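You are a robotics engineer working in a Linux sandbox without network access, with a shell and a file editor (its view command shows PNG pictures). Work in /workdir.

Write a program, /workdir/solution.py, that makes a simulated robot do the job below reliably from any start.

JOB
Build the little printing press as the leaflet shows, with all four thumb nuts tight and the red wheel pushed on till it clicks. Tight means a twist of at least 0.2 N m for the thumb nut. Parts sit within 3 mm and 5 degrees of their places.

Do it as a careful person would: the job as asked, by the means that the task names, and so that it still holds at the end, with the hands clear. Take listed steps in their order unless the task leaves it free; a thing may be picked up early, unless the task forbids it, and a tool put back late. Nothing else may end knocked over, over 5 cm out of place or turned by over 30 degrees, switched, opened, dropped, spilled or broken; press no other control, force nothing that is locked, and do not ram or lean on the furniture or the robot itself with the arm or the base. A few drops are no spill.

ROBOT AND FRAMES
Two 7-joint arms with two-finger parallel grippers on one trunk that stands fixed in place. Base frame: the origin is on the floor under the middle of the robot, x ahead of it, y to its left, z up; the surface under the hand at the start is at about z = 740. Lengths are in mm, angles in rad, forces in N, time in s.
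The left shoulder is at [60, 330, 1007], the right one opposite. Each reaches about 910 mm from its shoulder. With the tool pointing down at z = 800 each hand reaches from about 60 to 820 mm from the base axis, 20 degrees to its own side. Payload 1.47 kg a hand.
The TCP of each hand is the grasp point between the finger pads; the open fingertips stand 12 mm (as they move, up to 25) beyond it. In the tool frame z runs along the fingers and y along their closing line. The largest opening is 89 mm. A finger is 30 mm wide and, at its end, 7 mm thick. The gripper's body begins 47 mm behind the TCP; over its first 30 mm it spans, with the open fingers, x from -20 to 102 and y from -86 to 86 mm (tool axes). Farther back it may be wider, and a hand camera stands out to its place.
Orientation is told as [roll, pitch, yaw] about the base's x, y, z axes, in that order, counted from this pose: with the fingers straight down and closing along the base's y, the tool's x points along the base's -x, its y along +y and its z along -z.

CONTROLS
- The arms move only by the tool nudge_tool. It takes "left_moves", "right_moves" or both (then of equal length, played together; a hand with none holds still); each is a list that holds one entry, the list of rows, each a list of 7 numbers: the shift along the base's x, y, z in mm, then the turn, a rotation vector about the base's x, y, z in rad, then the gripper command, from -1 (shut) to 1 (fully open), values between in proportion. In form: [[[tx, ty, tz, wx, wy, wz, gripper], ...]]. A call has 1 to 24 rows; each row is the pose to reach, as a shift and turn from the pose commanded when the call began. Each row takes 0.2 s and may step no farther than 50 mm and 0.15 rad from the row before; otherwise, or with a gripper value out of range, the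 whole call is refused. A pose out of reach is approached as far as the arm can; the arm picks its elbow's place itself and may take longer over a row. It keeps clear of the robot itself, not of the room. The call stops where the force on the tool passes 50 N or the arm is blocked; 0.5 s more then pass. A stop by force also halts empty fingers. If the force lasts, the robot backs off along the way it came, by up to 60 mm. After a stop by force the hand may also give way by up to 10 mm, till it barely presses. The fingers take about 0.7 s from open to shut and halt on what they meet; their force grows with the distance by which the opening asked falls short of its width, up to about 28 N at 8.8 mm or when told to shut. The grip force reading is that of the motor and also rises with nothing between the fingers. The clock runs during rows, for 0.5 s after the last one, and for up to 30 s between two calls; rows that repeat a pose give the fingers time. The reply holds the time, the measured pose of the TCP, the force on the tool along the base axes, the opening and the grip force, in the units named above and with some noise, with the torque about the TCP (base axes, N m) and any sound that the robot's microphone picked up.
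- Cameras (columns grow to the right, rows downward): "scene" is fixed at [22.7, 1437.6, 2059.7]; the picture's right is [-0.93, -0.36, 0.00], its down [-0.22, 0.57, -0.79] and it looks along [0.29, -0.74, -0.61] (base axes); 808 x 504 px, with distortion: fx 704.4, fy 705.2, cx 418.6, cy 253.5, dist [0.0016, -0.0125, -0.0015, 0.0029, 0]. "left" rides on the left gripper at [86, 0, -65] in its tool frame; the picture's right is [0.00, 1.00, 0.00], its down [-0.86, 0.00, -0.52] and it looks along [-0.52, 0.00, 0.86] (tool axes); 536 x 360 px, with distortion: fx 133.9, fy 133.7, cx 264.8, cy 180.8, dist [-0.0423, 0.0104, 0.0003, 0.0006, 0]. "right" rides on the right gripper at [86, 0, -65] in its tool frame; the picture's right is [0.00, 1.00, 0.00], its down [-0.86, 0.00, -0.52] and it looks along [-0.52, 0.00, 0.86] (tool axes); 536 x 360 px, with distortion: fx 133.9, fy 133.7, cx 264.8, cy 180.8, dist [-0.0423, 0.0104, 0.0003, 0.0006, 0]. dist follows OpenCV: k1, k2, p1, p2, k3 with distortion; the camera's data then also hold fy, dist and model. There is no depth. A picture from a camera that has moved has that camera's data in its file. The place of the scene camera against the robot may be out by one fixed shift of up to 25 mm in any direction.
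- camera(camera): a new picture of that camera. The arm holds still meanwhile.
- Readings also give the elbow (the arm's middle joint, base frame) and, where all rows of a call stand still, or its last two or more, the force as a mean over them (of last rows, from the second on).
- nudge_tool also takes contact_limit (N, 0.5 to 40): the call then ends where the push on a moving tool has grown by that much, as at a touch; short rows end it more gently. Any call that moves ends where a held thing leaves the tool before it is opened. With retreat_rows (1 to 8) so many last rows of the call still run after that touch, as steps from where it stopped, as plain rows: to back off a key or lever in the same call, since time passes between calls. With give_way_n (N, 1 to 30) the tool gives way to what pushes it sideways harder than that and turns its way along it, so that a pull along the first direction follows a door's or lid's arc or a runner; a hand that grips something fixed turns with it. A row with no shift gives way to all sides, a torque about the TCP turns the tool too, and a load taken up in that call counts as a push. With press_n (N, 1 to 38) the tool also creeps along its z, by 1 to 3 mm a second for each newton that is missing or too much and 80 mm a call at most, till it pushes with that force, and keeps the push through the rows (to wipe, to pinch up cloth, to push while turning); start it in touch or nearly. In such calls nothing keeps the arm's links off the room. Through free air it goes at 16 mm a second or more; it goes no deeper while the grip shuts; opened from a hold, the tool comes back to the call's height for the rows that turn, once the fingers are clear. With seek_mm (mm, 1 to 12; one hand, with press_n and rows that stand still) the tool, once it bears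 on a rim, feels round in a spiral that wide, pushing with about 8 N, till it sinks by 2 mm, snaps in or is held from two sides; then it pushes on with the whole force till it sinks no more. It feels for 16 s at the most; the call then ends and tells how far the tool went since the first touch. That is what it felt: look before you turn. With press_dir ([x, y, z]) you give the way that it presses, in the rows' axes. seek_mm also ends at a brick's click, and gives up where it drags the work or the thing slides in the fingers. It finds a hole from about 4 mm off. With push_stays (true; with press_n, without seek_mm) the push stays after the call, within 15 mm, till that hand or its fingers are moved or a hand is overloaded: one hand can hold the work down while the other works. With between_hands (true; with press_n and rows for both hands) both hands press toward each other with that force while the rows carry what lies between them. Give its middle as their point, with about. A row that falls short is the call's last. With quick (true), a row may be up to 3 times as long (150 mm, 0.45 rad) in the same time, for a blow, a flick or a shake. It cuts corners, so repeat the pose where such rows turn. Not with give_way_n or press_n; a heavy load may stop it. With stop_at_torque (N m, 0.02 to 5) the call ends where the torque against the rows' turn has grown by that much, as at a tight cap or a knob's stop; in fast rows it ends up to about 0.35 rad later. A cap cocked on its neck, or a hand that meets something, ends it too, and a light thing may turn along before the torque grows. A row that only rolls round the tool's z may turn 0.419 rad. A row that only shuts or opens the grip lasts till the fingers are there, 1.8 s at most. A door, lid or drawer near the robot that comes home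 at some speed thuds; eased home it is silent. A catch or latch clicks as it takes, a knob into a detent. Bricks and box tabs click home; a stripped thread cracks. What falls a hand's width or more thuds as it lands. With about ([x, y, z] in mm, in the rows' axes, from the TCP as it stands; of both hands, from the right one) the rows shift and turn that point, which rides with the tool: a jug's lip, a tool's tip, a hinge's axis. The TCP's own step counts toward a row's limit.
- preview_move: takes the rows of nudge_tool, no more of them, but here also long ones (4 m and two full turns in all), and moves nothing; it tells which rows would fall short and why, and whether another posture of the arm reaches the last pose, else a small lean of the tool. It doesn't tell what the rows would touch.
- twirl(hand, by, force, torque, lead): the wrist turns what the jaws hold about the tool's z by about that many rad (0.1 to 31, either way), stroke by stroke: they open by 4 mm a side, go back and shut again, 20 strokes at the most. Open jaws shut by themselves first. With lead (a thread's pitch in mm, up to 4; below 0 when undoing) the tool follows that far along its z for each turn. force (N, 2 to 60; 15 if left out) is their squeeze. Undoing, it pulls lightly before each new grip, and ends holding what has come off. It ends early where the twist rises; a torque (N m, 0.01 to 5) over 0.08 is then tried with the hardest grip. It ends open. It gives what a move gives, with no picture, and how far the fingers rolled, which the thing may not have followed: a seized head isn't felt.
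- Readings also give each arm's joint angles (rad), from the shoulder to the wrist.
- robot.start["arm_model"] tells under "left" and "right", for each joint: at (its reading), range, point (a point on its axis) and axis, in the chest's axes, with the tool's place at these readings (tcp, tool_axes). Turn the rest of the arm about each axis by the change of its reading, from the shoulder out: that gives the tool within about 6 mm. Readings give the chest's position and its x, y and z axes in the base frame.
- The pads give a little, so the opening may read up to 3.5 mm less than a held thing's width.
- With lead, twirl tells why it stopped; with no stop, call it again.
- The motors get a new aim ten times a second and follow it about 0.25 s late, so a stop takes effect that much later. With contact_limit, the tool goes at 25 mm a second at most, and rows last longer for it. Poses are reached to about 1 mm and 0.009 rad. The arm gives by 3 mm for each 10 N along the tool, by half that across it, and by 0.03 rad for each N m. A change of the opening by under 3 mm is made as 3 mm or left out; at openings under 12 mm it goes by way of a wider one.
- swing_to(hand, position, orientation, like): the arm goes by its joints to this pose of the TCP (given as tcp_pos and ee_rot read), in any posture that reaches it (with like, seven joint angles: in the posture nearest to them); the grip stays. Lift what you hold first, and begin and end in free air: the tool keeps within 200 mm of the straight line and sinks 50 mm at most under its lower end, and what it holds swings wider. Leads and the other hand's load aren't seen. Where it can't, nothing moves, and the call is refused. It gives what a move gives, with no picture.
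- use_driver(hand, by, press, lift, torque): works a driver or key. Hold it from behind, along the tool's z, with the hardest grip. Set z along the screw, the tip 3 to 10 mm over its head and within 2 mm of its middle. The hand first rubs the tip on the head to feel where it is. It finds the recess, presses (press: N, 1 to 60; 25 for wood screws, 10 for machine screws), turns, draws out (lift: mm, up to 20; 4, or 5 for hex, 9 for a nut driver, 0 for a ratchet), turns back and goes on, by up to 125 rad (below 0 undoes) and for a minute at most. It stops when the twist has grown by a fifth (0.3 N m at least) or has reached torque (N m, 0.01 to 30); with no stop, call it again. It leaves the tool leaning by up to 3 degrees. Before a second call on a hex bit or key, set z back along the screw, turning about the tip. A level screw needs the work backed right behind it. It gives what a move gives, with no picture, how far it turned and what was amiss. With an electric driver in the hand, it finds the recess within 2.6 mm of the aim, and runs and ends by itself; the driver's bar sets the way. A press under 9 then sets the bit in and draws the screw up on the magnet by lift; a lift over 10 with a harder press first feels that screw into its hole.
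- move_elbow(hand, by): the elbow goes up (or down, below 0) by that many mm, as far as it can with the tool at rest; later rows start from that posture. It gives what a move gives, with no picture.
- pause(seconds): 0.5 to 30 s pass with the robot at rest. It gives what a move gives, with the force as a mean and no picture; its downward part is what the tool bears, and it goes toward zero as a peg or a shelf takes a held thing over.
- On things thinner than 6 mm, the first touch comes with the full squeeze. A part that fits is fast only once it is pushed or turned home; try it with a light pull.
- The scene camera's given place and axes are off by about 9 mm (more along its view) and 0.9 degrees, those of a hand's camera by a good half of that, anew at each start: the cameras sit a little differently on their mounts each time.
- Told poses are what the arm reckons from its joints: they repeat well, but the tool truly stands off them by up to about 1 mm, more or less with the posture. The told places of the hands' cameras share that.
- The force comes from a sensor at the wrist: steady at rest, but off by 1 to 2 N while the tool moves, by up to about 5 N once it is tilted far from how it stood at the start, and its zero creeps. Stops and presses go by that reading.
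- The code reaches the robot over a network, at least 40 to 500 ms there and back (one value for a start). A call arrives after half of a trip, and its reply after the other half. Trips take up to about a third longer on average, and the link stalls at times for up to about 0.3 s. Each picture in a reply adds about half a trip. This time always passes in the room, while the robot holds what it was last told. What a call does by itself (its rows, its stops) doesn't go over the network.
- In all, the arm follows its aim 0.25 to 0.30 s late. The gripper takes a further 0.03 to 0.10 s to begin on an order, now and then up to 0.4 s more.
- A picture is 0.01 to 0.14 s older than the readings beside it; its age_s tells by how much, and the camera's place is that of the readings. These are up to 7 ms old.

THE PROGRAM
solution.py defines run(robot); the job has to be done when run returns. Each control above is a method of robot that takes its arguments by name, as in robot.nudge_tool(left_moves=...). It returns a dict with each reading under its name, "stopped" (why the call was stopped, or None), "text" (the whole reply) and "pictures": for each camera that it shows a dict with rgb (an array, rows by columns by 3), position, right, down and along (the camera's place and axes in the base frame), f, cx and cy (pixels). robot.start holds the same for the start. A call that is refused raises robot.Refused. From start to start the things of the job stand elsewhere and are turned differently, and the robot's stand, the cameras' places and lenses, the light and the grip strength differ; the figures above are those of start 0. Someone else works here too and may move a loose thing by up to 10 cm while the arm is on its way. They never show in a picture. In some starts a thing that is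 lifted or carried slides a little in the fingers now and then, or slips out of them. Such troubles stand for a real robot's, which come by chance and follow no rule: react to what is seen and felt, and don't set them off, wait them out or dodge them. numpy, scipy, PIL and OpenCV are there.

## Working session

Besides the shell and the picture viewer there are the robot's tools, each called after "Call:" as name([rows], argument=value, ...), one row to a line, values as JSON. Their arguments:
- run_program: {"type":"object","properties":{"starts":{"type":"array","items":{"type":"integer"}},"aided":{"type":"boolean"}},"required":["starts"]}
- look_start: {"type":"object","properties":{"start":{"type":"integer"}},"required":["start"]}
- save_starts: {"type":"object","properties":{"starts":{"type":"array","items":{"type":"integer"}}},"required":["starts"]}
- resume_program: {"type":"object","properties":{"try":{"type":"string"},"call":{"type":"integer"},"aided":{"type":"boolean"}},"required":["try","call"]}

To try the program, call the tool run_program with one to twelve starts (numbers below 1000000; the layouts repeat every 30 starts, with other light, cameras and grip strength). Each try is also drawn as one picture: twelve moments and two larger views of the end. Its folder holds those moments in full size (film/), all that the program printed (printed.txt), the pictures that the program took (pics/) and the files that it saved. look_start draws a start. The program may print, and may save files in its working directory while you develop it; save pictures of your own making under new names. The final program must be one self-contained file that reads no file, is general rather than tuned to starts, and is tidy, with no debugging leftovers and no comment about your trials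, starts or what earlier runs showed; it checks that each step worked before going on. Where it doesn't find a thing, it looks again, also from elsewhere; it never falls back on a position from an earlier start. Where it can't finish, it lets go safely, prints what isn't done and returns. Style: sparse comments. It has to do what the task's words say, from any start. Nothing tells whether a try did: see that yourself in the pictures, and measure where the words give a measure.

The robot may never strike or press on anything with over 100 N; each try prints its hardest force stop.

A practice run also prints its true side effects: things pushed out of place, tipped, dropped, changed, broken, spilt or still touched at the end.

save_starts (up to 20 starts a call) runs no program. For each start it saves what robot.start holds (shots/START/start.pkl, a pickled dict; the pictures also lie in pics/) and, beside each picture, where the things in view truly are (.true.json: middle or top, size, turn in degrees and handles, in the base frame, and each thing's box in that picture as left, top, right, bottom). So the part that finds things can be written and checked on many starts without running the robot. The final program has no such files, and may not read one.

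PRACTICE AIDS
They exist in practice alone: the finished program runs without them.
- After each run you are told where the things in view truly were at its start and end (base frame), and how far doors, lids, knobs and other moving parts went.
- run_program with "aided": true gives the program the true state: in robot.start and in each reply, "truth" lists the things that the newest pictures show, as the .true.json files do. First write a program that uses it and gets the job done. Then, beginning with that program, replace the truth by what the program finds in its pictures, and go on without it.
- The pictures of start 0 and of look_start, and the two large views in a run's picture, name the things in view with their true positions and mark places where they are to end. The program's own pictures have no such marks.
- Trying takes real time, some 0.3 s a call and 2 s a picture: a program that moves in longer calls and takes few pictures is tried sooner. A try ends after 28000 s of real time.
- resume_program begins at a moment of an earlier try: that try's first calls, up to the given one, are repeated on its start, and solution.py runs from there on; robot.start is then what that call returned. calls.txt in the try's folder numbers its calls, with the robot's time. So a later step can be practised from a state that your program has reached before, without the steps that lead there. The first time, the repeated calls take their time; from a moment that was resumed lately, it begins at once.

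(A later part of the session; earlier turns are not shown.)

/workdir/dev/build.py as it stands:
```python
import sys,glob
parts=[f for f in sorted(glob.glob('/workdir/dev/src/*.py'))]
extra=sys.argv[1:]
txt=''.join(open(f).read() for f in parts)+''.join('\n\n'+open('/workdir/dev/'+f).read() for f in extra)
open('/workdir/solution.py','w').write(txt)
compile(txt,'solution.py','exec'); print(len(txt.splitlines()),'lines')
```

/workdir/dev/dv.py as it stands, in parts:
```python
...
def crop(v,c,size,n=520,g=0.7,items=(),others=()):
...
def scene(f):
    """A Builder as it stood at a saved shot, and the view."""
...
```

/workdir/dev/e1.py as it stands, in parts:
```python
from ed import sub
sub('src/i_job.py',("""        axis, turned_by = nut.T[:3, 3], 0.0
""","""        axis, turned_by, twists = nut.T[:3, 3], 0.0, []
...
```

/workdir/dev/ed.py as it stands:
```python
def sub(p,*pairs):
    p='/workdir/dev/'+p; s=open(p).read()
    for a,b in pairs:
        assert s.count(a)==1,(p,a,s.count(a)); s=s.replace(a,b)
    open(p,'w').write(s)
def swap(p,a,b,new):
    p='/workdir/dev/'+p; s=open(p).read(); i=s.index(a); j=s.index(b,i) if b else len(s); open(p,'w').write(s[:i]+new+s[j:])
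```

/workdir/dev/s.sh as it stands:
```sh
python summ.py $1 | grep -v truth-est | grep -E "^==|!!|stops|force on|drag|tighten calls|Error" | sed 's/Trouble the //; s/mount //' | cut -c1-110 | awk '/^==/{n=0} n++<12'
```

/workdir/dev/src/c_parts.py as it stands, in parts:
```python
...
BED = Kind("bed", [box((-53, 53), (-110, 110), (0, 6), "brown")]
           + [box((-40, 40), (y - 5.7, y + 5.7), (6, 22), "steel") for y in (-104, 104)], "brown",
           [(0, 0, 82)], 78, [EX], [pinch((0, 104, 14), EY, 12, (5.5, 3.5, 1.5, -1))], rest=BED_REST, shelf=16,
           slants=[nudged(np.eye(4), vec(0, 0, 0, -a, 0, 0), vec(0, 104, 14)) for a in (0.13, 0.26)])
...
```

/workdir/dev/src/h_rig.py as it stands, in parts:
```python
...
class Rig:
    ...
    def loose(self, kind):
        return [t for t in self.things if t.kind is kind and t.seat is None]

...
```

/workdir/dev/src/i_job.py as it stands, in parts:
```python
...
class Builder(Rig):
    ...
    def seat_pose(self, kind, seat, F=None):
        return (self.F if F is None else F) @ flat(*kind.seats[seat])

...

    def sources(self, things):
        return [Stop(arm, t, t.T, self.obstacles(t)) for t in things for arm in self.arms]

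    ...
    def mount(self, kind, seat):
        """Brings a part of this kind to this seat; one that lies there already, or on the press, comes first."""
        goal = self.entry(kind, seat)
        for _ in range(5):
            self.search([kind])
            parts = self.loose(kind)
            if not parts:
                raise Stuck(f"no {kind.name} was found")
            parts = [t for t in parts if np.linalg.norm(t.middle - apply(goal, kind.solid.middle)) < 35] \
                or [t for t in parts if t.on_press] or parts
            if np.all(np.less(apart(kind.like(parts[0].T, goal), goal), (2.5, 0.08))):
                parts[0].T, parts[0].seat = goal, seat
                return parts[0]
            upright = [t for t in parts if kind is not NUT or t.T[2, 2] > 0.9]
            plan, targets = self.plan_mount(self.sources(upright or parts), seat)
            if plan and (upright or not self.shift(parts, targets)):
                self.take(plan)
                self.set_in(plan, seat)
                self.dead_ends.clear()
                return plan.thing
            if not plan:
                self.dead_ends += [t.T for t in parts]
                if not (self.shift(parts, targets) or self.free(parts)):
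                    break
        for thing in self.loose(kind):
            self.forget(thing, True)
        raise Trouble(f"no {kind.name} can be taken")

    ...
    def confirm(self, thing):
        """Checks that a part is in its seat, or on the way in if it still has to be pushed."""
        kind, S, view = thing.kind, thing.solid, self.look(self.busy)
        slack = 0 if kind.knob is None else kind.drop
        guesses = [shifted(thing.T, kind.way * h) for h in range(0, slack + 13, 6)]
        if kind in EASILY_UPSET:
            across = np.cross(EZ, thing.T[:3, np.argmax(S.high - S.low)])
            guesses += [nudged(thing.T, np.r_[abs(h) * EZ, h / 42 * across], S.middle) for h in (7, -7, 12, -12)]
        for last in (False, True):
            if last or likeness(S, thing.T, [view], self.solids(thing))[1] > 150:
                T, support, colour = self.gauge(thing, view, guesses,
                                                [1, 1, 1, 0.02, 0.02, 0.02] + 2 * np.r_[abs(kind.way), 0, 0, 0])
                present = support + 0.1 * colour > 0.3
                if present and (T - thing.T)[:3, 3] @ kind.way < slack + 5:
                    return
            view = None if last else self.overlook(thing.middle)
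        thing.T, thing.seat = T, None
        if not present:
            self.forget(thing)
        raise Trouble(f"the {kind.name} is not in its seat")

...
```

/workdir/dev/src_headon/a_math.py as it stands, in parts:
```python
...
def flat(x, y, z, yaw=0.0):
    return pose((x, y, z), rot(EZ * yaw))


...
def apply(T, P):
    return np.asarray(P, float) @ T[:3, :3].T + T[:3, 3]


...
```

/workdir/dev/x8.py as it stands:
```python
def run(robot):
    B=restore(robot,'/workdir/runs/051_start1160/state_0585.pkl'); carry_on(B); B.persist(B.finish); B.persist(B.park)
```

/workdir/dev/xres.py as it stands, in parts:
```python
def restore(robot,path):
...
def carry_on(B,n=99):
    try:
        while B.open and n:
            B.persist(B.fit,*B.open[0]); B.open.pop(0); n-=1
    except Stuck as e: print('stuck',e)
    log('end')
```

```bash
cd /workdir/dev; export OMP_NUM_THREADS=1 OPENBLAS_NUM_THREADS=1; python - <<'E'
from ed import sub,swap
sub('src/i_job.py',('''    def sources(self, things):''','''    def rides(self, kind, T):
        """Whether this is the bed with a corner up on a wall."""
        return kind is BED and apply(T, BED.solid.corners)[:, 2].max() - self.seat_pose(BED, 0)[2, 3] > BED.solid.high[2] + 3.5

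    def sources(self, things):'''),
('''goal), (2.5, 0.08))):''','''goal), (2.5, 0.08))) and not self.rides(kind, parts[0].T):'''),
('''@ kind.way < slack + 5:''','''@ kind.way < slack + 5 and not self.rides(kind, T):'''))
open('x8.py','w').write('''def run(robot):
    B=restore(robot,'/workdir/runs/051_start1168/state_0227.pkl'); X['calls']=249
    t=B.loose(BED)[0]; t.T,t.seat=B.seat_pose(BED,0)@flat(0,0,0,np.pi),0; B.busy=B.arms[1]; B.arms[1].asked=22.2; B.arms[0].asked=B.arms[0].gap
    carry_on(B,2)
''')
E
python build.py xlog.py xres.py x8.py; ls ../runs/051_start1168 | grep state_02; sed -n 247,251p ../runs/051_start1168/calls.txt
```

```text
2382 lines
state_0227.pkl
state_0253.pkl
247 573.0 s nudge_tool
248 574.5 s nudge_tool
249 577.3 s nudge_tool
250 577.4 s camera
251 579.1 s nudge_tool
```

Call:
resume_program(try="051_start1168", call=249)

```text
start 1168: the program ran to its end; ended at 669 s after 43 calls; force stops 0; side effects: none; picture: runs/054_start1168/film.png
truly, at the start (base frame, mm): white bearing middle [532.0, -519.0, 753.0], turned 52.0 degrees; black bridge middle [354.0, -409.0, 753.0], turned -78.0 degrees; bronze bearing middle [624.0, -594.0, 750.0], turned 152.0 degrees; white bearing middle [635.0, -664.0, 753.0], turned 7.0 degrees; black bridge middle [630.0, -431.0, 753.0], turned 39.0 degrees; drive roller middle [658.0, 9.0, 766.0], turned -95.0 degrees; dark top roller middle [678.0, 83.0, 768.0], turned -95.0 degrees; orange guide roller middle [684.0, 150.0, 757.0], turned -95.0 degrees; orange guide roller middle [688.0, 199.0, 757.0], turned -95.0 degrees; brown press bed middle [855.0, -515.0, 764.0], turned -176.0 degrees; thumb nut middle [412.0, -85.0, 747.0], turned -70.0 degrees; thumb nut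 middle [496.0, 34.0, 747.0], turned 56.0 degrees; thumb nut middle [828.0, 116.0, 747.0], turned 33.0 degrees; thumb nut middle [520.0, 269.0, 747.0], turned 51.0 degrees; red hand wheel middle [804.0, -27.0, 798.0], turned -102.0 degrees
truly, at the end (base frame, mm): bronze bearing middle [710.0, -200.0, 801.0], turned -90.0 degrees; white bearing middle [532.0, -519.0, 753.0], turned 52.0 degrees; black bridge middle [354.0, -409.0, 753.0], turned -78.0 degrees; bronze bearing middle [590.0, -200.0, 801.0], turned -90.0 degrees; white bearing middle [635.0, -664.0, 753.0], turned 7.0 degrees; black bridge middle [630.0, -431.0, 753.0], turned 39.0 degrees; drive roller middle [636.0, -200.0, 804.0], turned -90.0 degrees; dark top roller middle [650.0, -198.0, 848.0], turned -90.0 degrees; orange guide roller middle [650.0, -280.0, 813.0], turned -90.0 degrees; orange guide roller middle [649.0, -120.0, 813.0], turned 90.0 degrees; brown press bed middle [650.0, -199.0, 833.0], turned -90.0 degrees; thumb nut middle [412.0, -85.0, 747.0], turned -70.0 degrees; thumb nut middle [496.0, 34.0, 747.0], turned 56.0 degrees; thumb nut middle [828.0, 116.0, 747.0], turned 33.0 degrees; thumb nut middle [520.0, 269.0, 747.0], turned 51.0 degrees; red hand wheel middle [804.0, -27.0, 798.0], turned -102.0 degrees
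```

```bash
cd /workdir/dev; cut -c1-150 ../runs/054_start1168/log.txt | awk '{$2="";print}'; awk '$1>=170 && $1<=215' ../runs/051_start1167/log.txt | cut -c1-140 | awk '{$2="";print}' | head -40; python build.py xlog.py
```

```text
250  frame [ 0.3 0. -0. ]
250  gauge [ 0.6 -0.4 2.3] 0.63 2.7
253  frame [-0. -0.3 0. ]
253  gauge [0.4 0.7 2.4] 0.62 2.5
253  !! Trouble the bed is not in its seat
253  mount bed 0
253  take <right bed@[ 650. -197. 835.] w12 gap36 d0 [ -2. 0. -179.]->[ 0. 0. -180.]>
256  examine 0.42 [ 0.3 0.1 -0.4 -0. -0.2 0.2]
257  creep [ 0.2 0.2 -0.5] [-0.2 -0.2 0.5]
259  held gap 12.0
259  set_in <right bed@[ 650. -197. 835.] w12 gap36 d0 [ -2. 0. -179.]->[ 0. 0. -180.]> 0
262  load 0.7 [-0.5 -0.4 -0.1 -0.3 0.6 0.1]
262  frame [ 0.3 -0.3 0.2]
266  creep [ 0.4 0.1 40.5] [-0.5 0.3 0.3] STOP
268  creep [-0.3 -0.7 -0.2] [-0.2 0. -0.1]
269  creep [0.1 0.5 1.7] [ 0.5 -0.5 3. ]
273  frame [ 0.4 -0.2 0.1]
273  gauge [-0.3 -0.3 -0.7] 0.64 2.7
273  centre_bed
276  frame [ 0. -0. 0.3]
276  gauge [-0.4 0.7 -0.6] 0.6 2.6
276  bed [ 0. 0.7 0. 0.1 -0. 180. ]
276  mount top roller 0
276  take <right top roller@[678. 83. 768.] w40 gap64 d0 [ 12. -6. 175.]->[ 0. -5. -180.]>
280  examine 0.43 [-0.5 0.8 0.1 0. 0.1 -0.3]
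281  creep [ 0.1 0.3 -0.2] [ 0.1 0. -0.5]
283  held gap 39.9
283  set_in <right top roller@[678. 84. 768.] w40 gap64 d0 [ 11. -6. 174.]->[ 0. -5. -180.]> 0
286  load 0.6 [ 0.1 0.1 0.1 -0. -0. 0. ]
286  frame [ 0.2 -0.8 -0.1]
289  creep [-0.4 0.1 2. ] [0.7 0.1 1.4] STOP
292  frame [ 0.2 -0.5 -0.2]
292  gauge [-0.3 1.1 0.1] 0.49 2.6
292  end
171  load 0.58 [-2.1 1.1 5.2 -2.2 -3.3 -0. ]
171  frame [-0.8 0.3 0.5]
176  creep [ 0.3 -0.1 1.8] [0.1 0.1 0.5] STOP
178  creep [ 0.3 -0.1 1.7] [0.2 0. 1.1]
180  creep [0.2 0. 1.7] [0.3 0.4 0. ]
182  creep [ 0.3 -0.3 1.6] [ 0.3 -0.2 -0.2]
184  creep [-0.4 0.2 1.7] [ 0.4 0.7 -2. ] STOP
185  !! Trouble the bed does not go in
185  put_back right
185  set_down right
189  load 0.48 [-1.5 1.2 5.7 -2.5 -0.9 -0.2]
191  creep [-0.3 -0. 3.8] [-0.4 0.2 0.3] STOP
193  mount bed 0
193  take <right bed@[ 732. -449. 767.] w12 gap36 d0 [ 0. -0. 44.]->[ 0. -0. 0.]>
196  examine 0.43 [ 0.4 -0.3 0.2 -0.1 -0.2 0. ]
197  creep [-0.1 -0.5 -0.9] [ 0.1 -0.1 0. ]
199  held gap 12.0
199  set_in <right bed@[ 732. -449. 767.] w12 gap36 d0 [-0. -0. 44.]->[ 0. -0. 0.]> 0
203  load 0.57 [-0.4 0.9 0.1 -0.3 -0.1 0. ]
203  frame [ 0.2 0.8 -0.4]
208  creep [-0.5 -0.4 5.8] [-0.1 0.1 0.3] STOP
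210  creep [-0.2 0.2 -0.2] [-2.4 0. 0.1]
211  creep [0.3 0.5 1.8] [-0.4 0.2 0.7] STOP
215  frame [ 0.1 0.5 -0.7]
215  gauge [ 0.5 -0.2 -0.7] 0.69 2.8
215  centre_bed
2359 lines
```

Call:
run_program(starts=[1170,1171,1172,1173,1174,1175,1176,1177,1178,1179,1180,1181])

```text
start 1170: the program ran to its end; ended at 1646 s after 605 calls; force stops 0; side effects: none; picture: runs/055_start1170/film.png
truly, at the start (base frame, mm): bronze bearing middle [452.0, -98.0, 750.0], turned 0.0 degrees; white bearing middle [373.0, -361.0, 753.0], turned -21.0 degrees; black bridge middle [473.0, -328.0, 753.0], turned -170.0 degrees; bronze bearing middle [805.0, -234.0, 750.0], turned -43.0 degrees; white bearing middle [567.0, -285.0, 753.0], turned 48.0 degrees; black bridge middle [497.0, -472.0, 753.0], turned -180.0 degrees; drive roller middle [652.0, 123.0, 766.0], turned -74.0 degrees; dark top roller middle [645.0, 199.0, 768.0], turned -74.0 degrees; orange guide roller middle [626.0, 263.0, 757.0], turned -74.0 degrees; orange guide roller middle [613.0, 311.0, 757.0], turned -74.0 degrees; brown press bed middle [711.0, -419.0, 767.0], turned -85.0 degrees; thumb nut middle [485.0, -220.0, 747.0], turned 1.0 degrees; thumb nut middle [533.0, -144.0, 747.0], turned 125.0 degrees; thumb nut middle [781.0, 279.0, 747.0], turned -135.0 degrees; red hand wheel middle [816.0, -12.0, 798.0], turned -76.0 degrees; roller rest middle [641.0, 213.0, 748.0], turned -74.0 degrees
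truly, at the end (base frame, mm): white bearing middle [590.0, -100.0, 853.0], turned -90.0 degrees; black bridge middle [590.0, -99.0, 881.0], turned -90.0 degrees; bronze bearing middle [590.0, -100.0, 801.0], turned 90.0 degrees; white bearing middle [710.0, -100.0, 853.0], turned -90.0 degrees; black bridge middle [710.0, -99.0, 881.0], turned -90.0 degrees; drive roller middle [637.0, -100.0, 804.0], turned -90.0 degrees; dark top roller middle [651.0, -100.0, 848.0], turned -90.0 degrees; orange guide roller middle [650.0, -180.0, 813.0], turned 90.0 degrees; orange guide roller middle [651.0, -19.0, 813.0], turned 90.0 degrees; brown press bed middle [651.0, -100.0, 833.0], turned -90.0 degrees; thumb nut middle [710.0, -58.0, 883.0], turned 10.0 degrees; thumb nut middle [710.0, -142.0, 883.0], turned 114.0 degrees; thumb nut middle [590.0, -142.0, 883.0], turned 23.0 degrees; thumb nut middle [590.0, -58.0, 883.0], turned -52.0 degrees; red hand wheel middle [561.0, -100.0, 804.0], turned -90.0 degrees

start 1171: the program ran to its end; ended at 1708 s after 648 calls; force stops 0; side effects: none; picture: runs/055_start1171/film.png
truly, at the start (base frame, mm): bronze bearing middle [447.0, -208.0, 750.0], turned 69.0 degrees; white bearing middle [791.0, -156.0, 753.0], turned -148.0 degrees; black bridge middle [392.0, -324.0, 753.0], turned -103.0 degrees; bronze bearing middle [765.0, -335.0, 750.0], turned 96.0 degrees; white bearing middle [517.0, -457.0, 753.0], turned -74.0 degrees; black bridge middle [436.0, -523.0, 753.0], turned -34.0 degrees; drive roller middle [645.0, 53.0, 766.0], turned -97.0 degrees; dark top roller middle [669.0, 126.0, 768.0], turned -97.0 degrees; orange guide roller middle [677.0, 192.0, 757.0], turned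 -97.0 degrees; orange guide roller middle [684.0, 242.0, 757.0], turned -97.0 degrees; brown press bed middle [747.0, -503.0, 767.0], turned -82.0 degrees; thumb nut middle [518.0, -133.0, 747.0], turned -49.0 degrees; thumb nut middle [408.0, 107.0, 747.0], turned 10.0 degrees; thumb nut middle [466.0, 255.0, 747.0], turned -16.0 degrees; red hand wheel middle [805.0, 56.0, 798.0], turned -67.0 degrees; roller rest middle [670.0, 141.0, 748.0], turned -97.0 degrees
truly, at the end (base frame, mm): black bridge middle [710.0, -149.0, 881.0], turned -90.0 degrees; bronze bearing middle [590.0, -150.0, 801.0], turned 90.0 degrees; white bearing middle [590.0, -150.0, 853.0], turned -90.0 degrees; black bridge middle [590.0, -149.0, 881.0], turned 90.0 degrees; drive roller middle [637.0, -150.0, 804.0], turned -90.0 degrees; dark top roller middle [650.0, -150.0, 848.0], turned -90.0 degrees; orange guide roller middle [650.0, -70.0, 813.0], turned -90.0 degrees; orange guide roller middle [650.0, -230.0, 813.0], turned 90.0 degrees; brown press bed middle [650.0, -150.0, 833.0], turned -90.0 degrees; thumb nut middle [710.0, -192.0, 883.0], turned 99.0 degrees; thumb nut middle [590.0, -108.0, 883.0], turned 18.0 degrees; thumb nut middle [710.0, -108.0, 883.0], turned 98.0 degrees; thumb nut middle [590.0, -192.0, 883.0], turned 15.0 degrees; red hand wheel middle [561.0, -150.0, 804.0], turned -90.0 degrees; bed rest middle [696.0, -484.0, 748.0], turned -60.0 degrees

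start 1172: the program ran to its end; ended at 1658 s after 570 calls; force stops 0; side effects: none; picture: runs/055_start1172/film.png
truly, at the start (base frame, mm): bronze bearing middle [514.0, -191.0, 750.0], turned -131.0 degrees; white bearing middle [798.0, -296.0, 753.0], turned 67.0 degrees; black bridge middle [428.0, -290.0, 753.0], turned 1.0 degrees; bronze bearing middle [375.0, -375.0, 750.0], turned 70.0 degrees; white bearing middle [515.0, -469.0, 753.0], turned 98.0 degrees; black bridge middle [504.0, -560.0, 753.0], turned -43.0 degrees; drive roller middle [673.0, 19.0, 766.0], turned -95.0 degrees; dark top roller middle [693.0, 92.0, 768.0], turned -95.0 degrees; orange guide roller middle [698.0, 159.0, 757.0], turned -95.0 degrees; orange guide roller middle [702.0, 209.0, 757.0], turned -95.0 degrees; brown press bed middle [730.0, -489.0, 767.0], turned -85.0 degrees; thumb nut middle [482.0, -115.0, 747.0], turned 118.0 degrees; thumb nut middle [387.0, -14.0, 747.0], turned 138.0 degrees; thumb nut middle [449.0, 111.0, 747.0], turned -174.0 degrees; thumb nut middle [434.0, 203.0, 747.0], turned 80.0 degrees; red hand wheel middle [804.0, -29.0, 798.0], turned -93.0 degrees
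truly, at the end (base frame, mm): white bearing middle [710.0, -199.0, 853.0], turned -90.0 degrees; black bridge middle [710.0, -200.0, 881.0], turned 90.0 degrees; white bearing middle [590.0, -200.0, 853.0], turned 90.0 degrees; black bridge middle [591.0, -199.0, 881.0], turned 90.0 degrees; dark top roller middle [651.0, -199.0, 848.0], turned -90.0 degrees; orange guide roller middle [650.0, -280.0, 813.0], turned -90.0 degrees; orange guide roller middle [650.0, -120.0, 813.0], turned 90.0 degrees; brown press bed middle [650.0, -201.0, 833.0], turned -90.0 degrees; thumb nut middle [590.0, -158.0, 883.0], turned -117.0 degrees; thumb nut middle [590.0, -242.0, 883.0], turned -37.0 degrees; thumb nut middle [710.0, -242.0, 883.0], turned 26.0 degrees; thumb nut middle [710.0, -158.0, 883.0], turned -147.0 degrees; red hand wheel middle [561.0, -199.0, 804.0], turned -90.0 degrees; bed rest middle [700.0, -521.0, 748.0], turned -84.0 degrees

start 1173: the program ran to its end; ended at 3418 s after 1345 calls; force stops 0; side effects: none; picture: runs/055_start1173/film.png
truly, at the start (base frame, mm): bronze bearing middle [542.0, -218.0, 750.0], turned -16.0 degrees; white bearing middle [533.0, -322.0, 753.0], turned 101.0 degrees; black bridge middle [459.0, -202.0, 753.0], turned 136.0 degrees; bronze bearing middle [400.0, -35.0, 750.0], turned 135.0 degrees; white bearing middle [345.0, -299.0, 753.0], turned 137.0 degrees; black bridge middle [537.0, -475.0, 753.0], turned -96.0 degrees; drive roller middle [653.0, 111.0, 766.0], turned -96.0 degrees; dark top roller middle [675.0, 185.0, 768.0], turned -96.0 degrees; orange guide roller middle [682.0, 251.0, 757.0], turned -96.0 degrees; orange guide roller middle [687.0, 301.0, 757.0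], turned -96.0 degrees; brown press bed middle [692.0, -329.0, 765.0], turned -168.0 degrees; thumb nut middle [484.0, 28.0, 747.0], turned 85.0 degrees; thumb nut middle [449.0, -114.0, 747.0], turned 141.0 degrees; thumb nut middle [475.0, 109.0, 747.0], turned 60.0 degrees; red hand wheel middle [813.0, 112.0, 798.0], turned -72.0 degrees; roller rest middle [676.0, 199.0, 748.0], turned -96.0 degrees
truly, at the end (base frame, mm): white bearing middle [710.0, -100.0, 853.0], turned -90.0 degrees; black bridge middle [710.0, -100.0, 881.0], turned 90.0 degrees; bronze bearing middle [710.0, -100.0, 801.0], turned -90.0 degrees; white bearing middle [590.0, -100.0, 853.0], turned 90.0 degrees; black bridge middle [590.0, -99.0, 881.0], turned -90.0 degrees; drive roller middle [637.0, -100.0, 804.0], turned -90.0 degrees; dark top roller middle [650.0, -100.0, 848.0], turned -90.0 degrees; orange guide roller middle [650.0, -19.0, 813.0], turned 90.0 degrees; orange guide roller middle [651.0, -180.0, 813.0], turned -90.0 degrees; brown press bed middle [649.0, -99.0, 833.0], turned 90.0 degrees; thumb nut middle [842.0, 54.0, 747.0], turned 43.0 degrees; thumb nut middle [710.0, -58.0, 883.0], turned 32.0 degrees; thumb nut middle [590.0, -58.0, 883.0], turned -42.0 degrees; thumb nut middle [710.0, -142.0, 883.0], turned 179.0 degrees; red hand wheel middle [812.0, 112.0, 798.0], turned -72.0 degrees
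Not finished: no thumb nut can be taken.
Not done: thumb nut 4, wheel 1

start 1174: the program ran to its end; ended at 1553 s after 577 calls; force stops 0; side effects: none; picture: runs/055_start1174/film.png
truly, at the start (base frame, mm): bronze bearing middle [414.0, -6.0, 750.0], turned -87.0 degrees; black bridge middle [432.0, -318.0, 753.0], turned 94.0 degrees; bronze bearing middle [460.0, -34.0, 750.0], turned -63.0 degrees; white bearing middle [539.0, -257.0, 753.0], turned -122.0 degrees; black bridge middle [591.0, -201.0, 753.0], turned -92.0 degrees; drive roller middle [646.0, 185.0, 766.0], turned -75.0 degrees; dark top roller middle [640.0, 262.0, 768.0], turned -75.0 degrees; orange guide roller middle [622.0, 326.0, 757.0], turned -75.0 degrees; orange guide roller middle [609.0, 374.0, 757.0], turned -75.0 degrees; brown press bed middle [728.0, -261.0, 767.0], turned -89.0 degrees; thumb nut middle [783.0, 424.0, 747.0], turned 155.0 degrees; thumb nut middle [519.0, 55.0, 747.0], turned -87.0 degrees; thumb nut middle [502.0, 248.0, 747.0], turned 60.0 degrees; thumb nut middle [446.0, 199.0, 747.0], turned 48.0 degrees; red hand wheel middle [794.0, 80.0, 798.0], turned -93.0 degrees
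truly, at the end (base frame, mm): bronze bearing middle [590.0, 0.0, 801.0], turned -90.0 degrees; white bearing middle [710.0, 0.0, 853.0], turned 90.0 degrees; black bridge middle [589.0, -1.0, 881.0], turned 90.0 degrees; white bearing middle [590.0, 0.0, 853.0], turned -90.0 degrees; black bridge middle [710.0, 1.0, 881.0], turned 90.0 degrees; drive roller middle [637.0, 0.0, 804.0], turned -90.0 degrees; dark top roller middle [649.0, 1.0, 848.0], turned 90.0 degrees; orange guide roller middle [650.0, 80.0, 813.0], turned -90.0 degrees; orange guide roller middle [650.0, -80.0, 813.0], turned -90.0 degrees; brown press bed middle [649.0, 1.0, 833.0], turned -90.0 degrees; thumb nut middle [590.0, -42.0, 883.0], turned 88.0 degrees; thumb nut middle [590.0, 42.0, 883.0], turned 21.0 degrees; thumb nut middle [710.0, -42.0, 883.0], turned -6.0 degrees; thumb nut middle [710.0, 42.0, 883.0], turned 57.0 degrees; red hand wheel middle [561.0, 0.0, 804.0], turned -90.0 degrees; roller rest middle [636.0, 276.0, 748.0], turned -75.0 degrees

start 1175: the program ran to its end; ended at 1721 s after 602 calls; force stops 0; side effects: none; picture: runs/055_start1175/film.png
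truly, at the start (base frame, mm): bronze bearing middle [446.0, -203.0, 750.0], turned -134.0 degrees; white bearing middle [445.0, -476.0, 753.0], turned -100.0 degrees; black bridge middle [669.0, -622.0, 753.0], turned 124.0 degrees; bronze bearing middle [512.0, -288.0, 750.0], turned -3.0 degrees; white bearing middle [502.0, -462.0, 753.0], turned -20.0 degrees; black bridge middle [602.0, -369.0, 753.0], turned -116.0 degrees; drive roller middle [642.0, 70.0, 766.0], turned -105.0 degrees; dark top roller middle [674.0, 139.0, 768.0], turned -105.0 degrees; orange guide roller middle [692.0, 203.0, 757.0], turned -105.0 degrees; orange guide roller middle [704.0, 252.0, 757.0], turned -105.0 degrees; brown press bed middle [747.0, -423.0, 767.0], turned -104.0 degrees; thumb nut middle [483.0, 119.0, 747.0], turned 42.0 degrees; thumb nut middle [524.0, -193.0, 747.0], turned 84.0 degrees; thumb nut middle [414.0, -60.0, 747.0], turned -4.0 degrees; red hand wheel middle [833.0, 68.0, 798.0], turned -80.0 degrees
truly, at the end (base frame, mm): white bearing middle [590.0, -150.0, 853.0], turned -90.0 degrees; black bridge middle [710.0, -150.0, 881.0], turned 90.0 degrees; bronze bearing middle [590.0, -150.0, 801.0], turned 90.0 degrees; black bridge middle [591.0, -149.0, 881.0], turned 90.0 degrees; drive roller middle [637.0, -150.0, 804.0], turned -90.0 degrees; dark top roller middle [651.0, -150.0, 848.0], turned 90.0 degrees; orange guide roller middle [651.0, -230.0, 813.0], turned 90.0 degrees; orange guide roller middle [651.0, -70.0, 813.0], turned 90.0 degrees; brown press bed middle [651.0, -150.0, 833.0], turned -90.0 degrees; thumb nut middle [590.0, -108.0, 883.0], turned -166.0 degrees; thumb nut middle [710.0, -108.0, 883.0], turned -135.0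 degrees; thumb nut middle [590.0, -192.0, 883.0], turned 120.0 degrees; thumb nut middle [710.0, -192.0, 883.0], turned 109.0 degrees; red hand wheel middle [561.0, -150.0, 804.0], turned -90.0 degrees

start 1176: the program ran to its end; ended at 1646 s after 579 calls; force stops 0; side effects: none; picture: runs/055_start1176/film.png
truly, at the start (base frame, mm): bronze bearing middle [518.0, -312.0, 750.0], turned -146.0 degrees; white bearing middle [381.0, -388.0, 753.0], turned -163.0 degrees; black bridge middle [542.0, -500.0, 753.0], turned -23.0 degrees; white bearing middle [474.0, -609.0, 753.0], turned -10.0 degrees; black bridge middle [423.0, -689.0, 753.0], turned -116.0 degrees; drive roller middle [662.0, -91.0, 766.0], turned -96.0 degrees; dark top roller middle [683.0, -18.0, 768.0], turned -96.0 degrees; orange guide roller middle [689.0, 49.0, 757.0], turned -96.0 degrees; orange guide roller middle [694.0, 99.0, 757.0], turned -96.0 degrees; brown press bed middle [772.0, -552.0, 767.0], turned -100.0 degrees; thumb nut middle [478.0, 85.0, 747.0], turned 175.0 degrees; thumb nut middle [805.0, 144.0, 747.0], turned 138.0 degrees; thumb nut middle [517.0, -225.0, 747.0], turned -98.0 degrees; thumb nut middle [502.0, -151.0, 747.0], turned 157.0 degrees; red hand wheel middle [807.0, -50.0, 798.0], turned -90.0 degrees; roller rest middle [684.0, -3.0, 748.0], turned -96.0 degrees
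truly, at the end (base frame, mm): bronze bearing middle [590.0, -300.0, 801.0], turned 90.0 degrees; white bearing middle [590.0, -300.0, 853.0], turned -90.0 degrees; black bridge middle [590.0, -299.0, 881.0], turned 90.0 degrees; white bearing middle [710.0, -300.0, 853.0], turned 90.0 degrees; black bridge middle [710.0, -300.0, 881.0], turned -90.0 degrees; drive roller middle [637.0, -300.0, 804.0], turned -90.0 degrees; dark top roller middle [650.0, -299.0, 848.0], turned 90.0 degrees; orange guide roller middle [649.0, -220.0, 813.0], turned -90.0 degrees; orange guide roller middle [650.0, -380.0, 813.0], turned -90.0 degrees; brown press bed middle [650.0, -300.0, 833.0], turned -90.0 degrees; thumb nut middle [710.0, -258.0, 883.0], turned 10.0 degrees; thumb nut middle [590.0, -342.0, 883.0], turned 79.0 degrees; thumb nut middle [710.0, -342.0, 883.0], turned 34.0 degrees; thumb nut middle [590.0, -258.0, 883.0], turned -3.0 degrees; red hand wheel middle [561.0, -300.0, 804.0], turned -90.0 degrees

start 1177: the program ran to its end; ended at 1738 s after 647 calls; force stops 0; side effects: none; picture: runs/055_start1177/film.png
truly, at the start (base frame, mm): bronze bearing middle [464.0, -455.0, 750.0], turned -98.0 degrees; white bearing middle [429.0, -175.0, 753.0], turned -111.0 degrees; black bridge middle [445.0, -381.0, 753.0], turned -153.0 degrees; bronze bearing middle [792.0, -178.0, 750.0], turned 50.0 degrees; white bearing middle [539.0, -63.0, 753.0], turned 51.0 degrees; black bridge middle [513.0, -311.0, 753.0], turned 178.0 degrees; drive roller middle [658.0, 144.0, 766.0], turned -98.0 degrees; dark top roller middle [682.0, 217.0, 768.0], turned -98.0 degrees; orange guide roller middle [691.0, 283.0, 757.0], turned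 -98.0 degrees; orange guide roller middle [698.0, 333.0, 757.0], turned -98.0 degrees; brown press bed middle [758.0, -334.0, 767.0], turned -79.0 degrees; thumb nut middle [463.0, -107.0, 747.0], turned -57.0 degrees; thumb nut middle [609.0, 61.0, 747.0], turned -147.0 degrees; thumb nut middle [534.0, 14.0, 747.0], turned -83.0 degrees; thumb nut middle [499.0, 242.0, 747.0], turned -98.0 degrees; red hand wheel middle [805.0, 76.0, 798.0], turned -79.0 degrees
truly, at the end (base frame, mm): white bearing middle [710.0, -100.0, 853.0], turned -90.0 degrees; black bridge middle [590.0, -99.0, 881.0], turned 90.0 degrees; bronze bearing middle [590.0, -100.0, 801.0], turned -90.0 degrees; white bearing middle [590.0, -100.0, 853.0], turned 90.0 degrees; black bridge middle [710.0, -100.0, 881.0], turned 90.0 degrees; drive roller middle [637.0, -100.0, 804.0], turned -90.0 degrees; dark top roller middle [651.0, -100.0, 848.0], turned -90.0 degrees; orange guide roller middle [650.0, -20.0, 813.0], turned 90.0 degrees; orange guide roller middle [651.0, -180.0, 813.0], turned -90.0 degrees; brown press bed middle [650.0, -99.0, 833.0], turned -90.0 degrees; thumb nut middle [710.0, -58.0, 883.0], turned 8.0 degrees; thumb nut middle [590.0, -142.0, 883.0], turned -21.0 degrees; thumb nut middle [710.0, -142.0, 883.0], turned -53.0 degrees; thumb nut middle [590.0, -58.0, 883.0], turned 85.0 degrees; red hand wheel middle [561.0, -100.0, 804.0], turned -90.0 degrees

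start 1178: the program ran to its end; ended at 1742 s after 585 calls; force stops 0; side effects: none; picture: runs/055_start1178/film.png
truly, at the start (base frame, mm): bronze bearing middle [606.0, -368.0, 750.0], turned -107.0 degrees; white bearing middle [426.0, -305.0, 753.0], turned -125.0 degrees; black bridge middle [502.0, -524.0, 753.0], turned 148.0 degrees; bronze bearing middle [491.0, -87.0, 750.0], turned -137.0 degrees; white bearing middle [551.0, -607.0, 753.0], turned -58.0 degrees; black bridge middle [638.0, -594.0, 753.0], turned 80.0 degrees; drive roller middle [654.0, 96.0, 766.0], turned -101.0 degrees; dark top roller middle [682.0, 167.0, 768.0], turned -101.0 degrees; orange guide roller middle [695.0, 232.0, 757.0], turned -101.0 degrees; orange guide roller middle [704.0, 282.0, 757.0], turned -101.0 degrees; brown press bed middle [728.0, -390.0, 767.0], turned -84.0 degrees; thumb nut middle [416.0, 42.0, 747.0], turned 10.0 degrees; thumb nut middle [878.0, 169.0, 747.0], turned -93.0 degrees; thumb nut middle [539.0, -21.0, 747.0], turned -6.0 degrees; thumb nut middle [566.0, 198.0, 747.0], turned 117.0 degrees; red hand wheel middle [795.0, 7.0, 798.0], turned -89.0 degrees
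truly, at the end (base frame, mm): white bearing middle [590.0, -150.0, 853.0], turned -90.0 degrees; black bridge middle [710.0, -149.0, 881.0], turned -90.0 degrees; bronze bearing middle [590.0, -150.0, 801.0], turned -90.0 degrees; black bridge middle [590.0, -150.0, 881.0], turned 90.0 degrees; drive roller middle [637.0, -150.0, 804.0], turned -90.0 degrees; dark top roller middle [651.0, -150.0, 848.0], turned -90.0 degrees; orange guide roller middle [651.0, -70.0, 813.0], turned 90.0 degrees; orange guide roller middle [651.0, -230.0, 813.0], turned 90.0 degrees; brown press bed middle [649.0, -150.0, 833.0], turned 90.0 degrees; thumb nut middle [710.0, -108.0, 883.0], turned 111.0 degrees; thumb nut middle [590.0, -192.0, 883.0], turned -123.0 degrees; thumb nut middle [710.0, -192.0, 883.0], turned 18.0 degrees; thumb nut middle [590.0, -108.0, 883.0], turned -17.0 degrees; red hand wheel middle [561.0, -150.0, 804.0], turned -90.0 degrees

start 1179: the program ran to its end; ended at 1579 s after 576 calls; force stops 0; side effects: none; picture: runs/055_start1179/film.png
truly, at the start (base frame, mm): bronze bearing middle [610.0, -172.0, 750.0], turned 71.0 degrees; white bearing middle [791.0, -87.0, 753.0], turned 97.0 degrees; black bridge middle [473.0, -5.0, 753.0], turned 23.0 degrees; bronze bearing middle [619.0, -383.0, 750.0], turned 151.0 degrees; white bearing middle [429.0, -119.0, 753.0], turned 94.0 degrees; black bridge middle [501.0, -207.0, 753.0], turned -71.0 degrees; drive roller middle [661.0, 203.0, 766.0], turned -99.0 degrees; dark top roller middle [687.0, 275.0, 768.0], turned -99.0 degrees; orange guide roller middle [698.0, 341.0, 757.0], turned -99.0 degrees; orange guide roller middle [706.0, 390.0, 757.0],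 turned -99.0 degrees; brown press bed middle [783.0, -377.0, 762.0], turned 3.0 degrees; thumb nut middle [409.0, 235.0, 747.0], turned 9.0 degrees; thumb nut middle [502.0, 110.0, 747.0], turned -101.0 degrees; thumb nut middle [487.0, 196.0, 747.0], turned 47.0 degrees; thumb nut middle [666.0, 483.0, 747.0], turned 92.0 degrees; red hand wheel middle [803.0, 58.0, 798.0], turned -55.0 degrees
truly, at the end (base frame, mm): bronze bearing middle [590.0, 0.0, 801.0], turned 90.0 degrees; white bearing middle [590.0, 0.0, 853.0], turned 90.0 degrees; black bridge middle [590.0, 1.0, 881.0], turned -90.0 degrees; white bearing middle [710.0, 0.0, 853.0], turned 90.0 degrees; black bridge middle [710.0, 1.0, 881.0], turned -90.0 degrees; drive roller middle [637.0, 0.0, 804.0], turned -90.0 degrees; dark top roller middle [650.0, 0.0, 848.0], turned 90.0 degrees; orange guide roller middle [650.0, -80.0, 813.0], turned 90.0 degrees; orange guide roller middle [650.0, 80.0, 813.0], turned -90.0 degrees; brown press bed middle [651.0, 0.0, 833.0], turned 90.0 degrees; thumb nut middle [710.0, 42.0, 883.0], turned 153.0 degrees; thumb nut middle [590.0, -42.0, 883.0], turned 77.0 degrees; thumb nut middle [710.0, -42.0, 883.0], turned -101.0 degrees; thumb nut middle [590.0, 42.0, 883.0], turned -73.0 degrees; red hand wheel middle [561.0, 0.0, 804.0], turned -90.0 degrees

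start 1180: the program ran to its end; ended at 1608 s after 584 calls; force stops 0; side effects: none; picture: runs/055_start1180/film.png
truly, at the start (base frame, mm): bronze bearing middle [566.0, -43.0, 750.0], turned -117.0 degrees; black bridge middle [478.0, -409.0, 753.0], turned 87.0 degrees; bronze bearing middle [521.0, -185.0, 750.0], turned -155.0 degrees; white bearing middle [566.0, -425.0, 753.0], turned 66.0 degrees; black bridge middle [527.0, -542.0, 753.0], turned -97.0 degrees; drive roller middle [675.0, 16.0, 766.0], turned -91.0 degrees; dark top roller middle [690.0, 91.0, 768.0], turned -91.0 degrees; orange guide roller middle [691.0, 158.0, 757.0], turned -91.0 degrees; orange guide roller middle [692.0, 208.0, 757.0], turned -91.0 degrees; brown press bed middle [775.0, -499.0, 763.0], turned 101.0 degrees; thumb nut middle [583.0, 288.0, 747.0], turned 76.0 degrees; thumb nut middle [462.0, 85.0, 747.0], turned 157.0 degrees; thumb nut middle [477.0, 179.0, 747.0], turned -164.0 degrees; thumb nut middle [517.0, -109.0, 747.0], turned -76.0 degrees; red hand wheel middle [790.0, -130.0, 798.0], turned -70.0 degrees; roller rest middle [690.0, 106.0, 748.0], turned -91.0 degrees
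truly, at the end (base frame, mm): white bearing middle [710.0, -200.0, 853.0], turned 90.0 degrees; black bridge middle [710.0, -200.0, 881.0], turned 91.0 degrees; black bridge middle [590.0, -199.0, 881.0], turned -90.0 degrees; drive roller middle [637.0, -200.0, 804.0], turned -90.0 degrees; dark top roller middle [650.0, -200.0, 848.0], turned -90.0 degrees; orange guide roller middle [650.0, -280.0, 813.0], turned 90.0 degrees; brown press bed middle [650.0, -199.0, 833.0], turned 90.0 degrees; thumb nut middle [590.0, -242.0, 883.0], turned -104.0 degrees; thumb nut middle [710.0, -158.0, 883.0], turned -70.0 degrees; thumb nut middle [710.0, -242.0, 883.0], turned 21.0 degrees; thumb nut middle [590.0, -158.0, 883.0], turned -22.0 degrees; red hand wheel middle [561.0, -200.0, 804.0], turned -90.0 degrees

start 1181: the program ran to its end; ended at 1733 s after 658 calls; force stops 0; side effects: none; picture: runs/055_start1181/film.png
truly, at the start (base frame, mm): bronze bearing middle [433.0, -80.0, 750.0], turned -5.0 degrees; white bearing middle [724.0, -571.0, 753.0], turned 16.0 degrees; black bridge middle [430.0, -256.0, 753.0], turned -46.0 degrees; bronze bearing middle [517.0, -506.0, 750.0], turned -109.0 degrees; white bearing middle [613.0, -534.0, 753.0], turned 44.0 degrees; black bridge middle [502.0, -391.0, 753.0], turned 56.0 degrees; drive roller middle [672.0, 83.0, 766.0], turned -88.0 degrees; dark top roller middle [683.0, 159.0, 768.0], turned -88.0 degrees; orange guide roller middle [681.0, 226.0, 757.0], turned -88.0 degrees; orange guide roller middle [679.0, 276.0, 757.0], turned -88.0 degrees; brown press bed middle [678.0, -359.0, 767.0], turned -116.0 degrees; thumb nut middle [541.0, 286.0, 747.0], turned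 132.0 degrees; thumb nut middle [504.0, 45.0, 747.0], turned -54.0 degrees; thumb nut middle [415.0, 118.0, 747.0], turned 22.0 degrees; red hand wheel middle [817.0, 93.0, 798.0], turned -114.0 degrees; roller rest middle [683.0, 174.0, 748.0], turned -88.0 degrees
truly, at the end (base frame, mm): white bearing middle [590.0, -100.0, 853.0], turned -90.0 degrees; black bridge middle [710.0, -99.0, 881.0], turned -90.0 degrees; bronze bearing middle [590.0, -100.0, 801.0], turned -90.0 degrees; black bridge middle [590.0, -99.0, 881.0], turned 90.0 degrees; drive roller middle [637.0, -100.0, 804.0], turned -90.0 degrees; dark top roller middle [651.0, -99.0, 848.0], turned 90.0 degrees; orange guide roller middle [651.0, -20.0, 813.0], turned 90.0 degrees; orange guide roller middle [650.0, -180.0, 813.0], turned 90.0 degrees; brown press bed middle [651.0, -100.0, 833.0], turned 90.0 degrees; thumb nut middle [590.0, -142.0, 883.0], turned 15.0 degrees; thumb nut middle [590.0, -58.0, 883.0], turned -48.0 degrees; thumb nut middle [710.0, -142.0, 883.0], turned 61.0 degrees; thumb nut middle [710.0, -58.0, 883.0], turned 78.0 degrees; red hand wheel middle [561.0, -100.0, 804.0], turned -90.0 degrees; bed rest middle [678.0, -359.0, 748.0], turned -116.0 degrees
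```

```bash
cd /workdir/dev; export OMP_NUM_THREADS=1 OPENBLAS_NUM_THREADS=1; sh s.sh 055; echo; awk '$1<=75' ../runs/055_start1173/log.txt | cut -c1-170 | awk '{$2="";print}' | head -70; ls ../runs/055_start1173 | grep state | tr '\n' ' '; ls ../runs/055_start1172/film | tail -4
```

```text
== 055_start1170  605   1646 end; cpu 95 MB 256
  191 bed 0: 4 stops
  tighten calls [41, 43, 39, 54]
== 055_start1171  648   1708 end; cpu 72 MB 269
  39 : !! white bearing slipped
  81 : !! thumb nut slipped
  129 : 4 stops
  tighten calls [42, 41, 42, 51]
== 055_start1172  570   1658 end; cpu 58 MB 274
  tighten calls [46, 42, 39, 38]
== 055_start1173 1345   3418 end; cpu 688 MB 315
  95 : !! thumb nut slipped
  110 : drag thumb nut@[842.  54. 747.]
  110 : drag plan None None
  116 : drag thumb nut@[842.  55. 748.]
  116 : drag plan None None
  122 : drag thumb nut@[842.  55. 747.]
  122 : drag plan None None
  204 guide roller 1: !! guide roller slipped
  524 thumb nut 2: !! thumb nut is not where it was
  594 thumb nut 3: drag thumb nut@[842.  55. 747.]
  594 thumb nut 3: drag plan None None
== 055_start1174  577   1553 end; cpu 52 MB 270
  tighten calls [43, 57, 35, 41]
== 055_start1175  602   1720 end; cpu 52 MB 271
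  tighten calls [40, 69, 43, 41]
== 055_start1176  579   1646 end; cpu 56 MB 273
  549 push_home wheel: !! Trouble there is no free way
  tighten calls [39, 51, 40, 40]
== 055_start1177  647   1738 end; cpu 74 MB 299
  tighten calls [51, 42, 43, 52]
== 055_start1178  585   1742 end; cpu 45 MB 268
  tighten calls [43, 45, 62, 46]
== 055_start1179  576   1579 end; cpu 54 MB 270
  tighten calls [45, 43, 36, 42]
== 055_start1180  584   1608 end; cpu 51 MB 272
  tighten calls [55, 42, 38, 42]
== 055_start1181  658   1733 end; cpu 90 MB 259
  tighten calls [94, 38, 42, 40]

0  survey
1  swing left
2  swing right
16  swing left
27  F [650.22 -99.32 739.95] 0.0 [218. -33.] 15 things ['thumb nut']
27  search
39  swing right
52  search_near [ 449. -114.]
54  swing left
56  swing right
62  near [ 449. -114.] ['bridge@[ 459. -202. 753.] lie0 ', 'bronze bearing@[400. -34. 750.] lie0 ', 'thumb nut@[ 449. -114. 747.] lie0 '] missing []
62  searched True
62  shift
62  make_room thumb nut@[ 787. -109. 748.]
62  rake thumb nut@[ 787. -109. 748.]
62  take <left guide roller@[682. 251. 757.] w18 gap42 d0 [ -4. -40. 174.]->[-40. -24. -48.]>
64  swing right
68  examine 0.38 [ 0. 0.7 0.1 -0. -0. 0. ]
69  creep [-0. -0.2 0.4] [-0.4 0.1 -0.3]
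71  held gap 17.9
74  load 0.75 [-0.7 0.5 -0.8 -0.3 0.4 0.3]
state_0027.pkl state_0062.pkl state_0122.pkl state_0142.pkl state_0163.pkl state_0181.pkl state_0197.pkl state_0240.pkl state_0278.pkl state_0296.pkl state_0332.pkl state_0367.pkl state_0384.pkl state_0400.pkl state_0458.pkl state_0518.pkl state_0594.pkl state_1336.pkl 08_1008s.png
09_1180s.png
10_1461s.png
11_1658s.png
```

```bash
cd /workdir/dev; export OMP_NUM_THREADS=1 OPENBLAS_NUM_THREADS=1; awk '$1>=74 && $1<=124' ../runs/055_start1173/log.txt | cut -c1-200 | awk '{$2="";print}' | head -60; python - <<'E'
import cv2,numpy as np
ims=[cv2.imread(f'/workdir/runs/055_start{s}/film.png')[600:,:640] for s in (1172,1180,1173)]
from dv import *
B,a,v=scene('055_start1173/shot_012'); c=crop(v,(830,60,750),260,n=400)[...,::-1]
cv2.imwrite('/tmp/a.png',np.vstack([np.hstack(ims[:2]),np.hstack([ims[2],c,np.zeros((400,240,3),np.uint8)])]))
E
```

```text
74  load 0.75 [-0.7 0.5 -0.8 -0.3 0.4 0.3]
76  creep [ 0.3 0.2 -0.3] [0.1 0. 0. ]
77  creep [0.2 0.4 0.3] [ 0. -0.1 0.3]
80  examine 0.39 [ 5.5 -2.2 -0.1 0. -0. -0.1]
80  put_back left
80  set_down left
83  load 0.57 [ 1.1 -0.6 0.3 0.1 -0.1 -0.2]
85  creep [0.8 0.2 4.4] [ 0.1 -0.3 1. ] STOP
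87  shift
87  take <right thumb nut@[ 808. -107. 748.] w24.8 gap35 d0 [ 8. -13. -149.]->[ 0. -15. 180.]>
91  examine 0.47 [-0.6 1. 0. -0. -0. 0. ]
92  creep [-0.2 -0.4 -0.2] [-0.4 0.1 0. ]
94  held gap 24.7
94  set_down right 0.0
95  .. nudge_tool stop= stopped in row 14 (right hand): the held thing left the tool; the commanded pose is now the measured one heard= thud [('right', array([677., -64., 949.]), array([-
95  !! Trouble the thumb nut slipped
95  forget thumb nut@[682. -62. 926.]
95  search_near [682. -62.]
100  swing right
104  forget thumb nut@[842. 54. 747.]
104  near [682. -62.] [] missing ['thumb nut']
104  search_near [842. 54.]
110  near [842. 54.] ['wheel@[812. 112. 797.] lie1 ', 'thumb nut@[842. 54. 747.] lie180 '] missing []
110  shift
110  make_room thumb nut@[842. 54. 747.]
110  drag thumb nut@[842. 54. 747.]
110  drag plan None None
110  rake thumb nut@[842. 54. 747.]
110  forget thumb nut@[842. 54. 747.]
110  search_near [842. 54.]
116  near [842. 54.] ['wheel@[812. 112. 797.] lie1 ', 'thumb nut@[842. 55. 748.] lie180 '] missing []
116  shift
116  make_room thumb nut@[842. 55. 748.]
116  drag thumb nut@[842. 55. 748.]
116  drag plan None None
116  rake thumb nut@[842. 55. 748.]
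116  forget thumb nut@[842. 55. 748.]
116  search_near [842. 55.]
122  near [842. 55.] ['wheel@[812. 112. 797.] lie1 ', 'thumb nut@[842. 55. 747.] lie180 '] missing []
122  shift
122  make_room thumb nut@[842. 55. 747.]
122  drag thumb nut@[842. 55. 747.]
122  drag plan None None
122  rake thumb nut@[842. 55. 747.]
122  mount bronze bearing 0
122  take <right bronze bearing@[400. -34. 750.] w18.7 gap43 d4 [ -4. -4. 136.]->[ 5. 0. -90.]>
```

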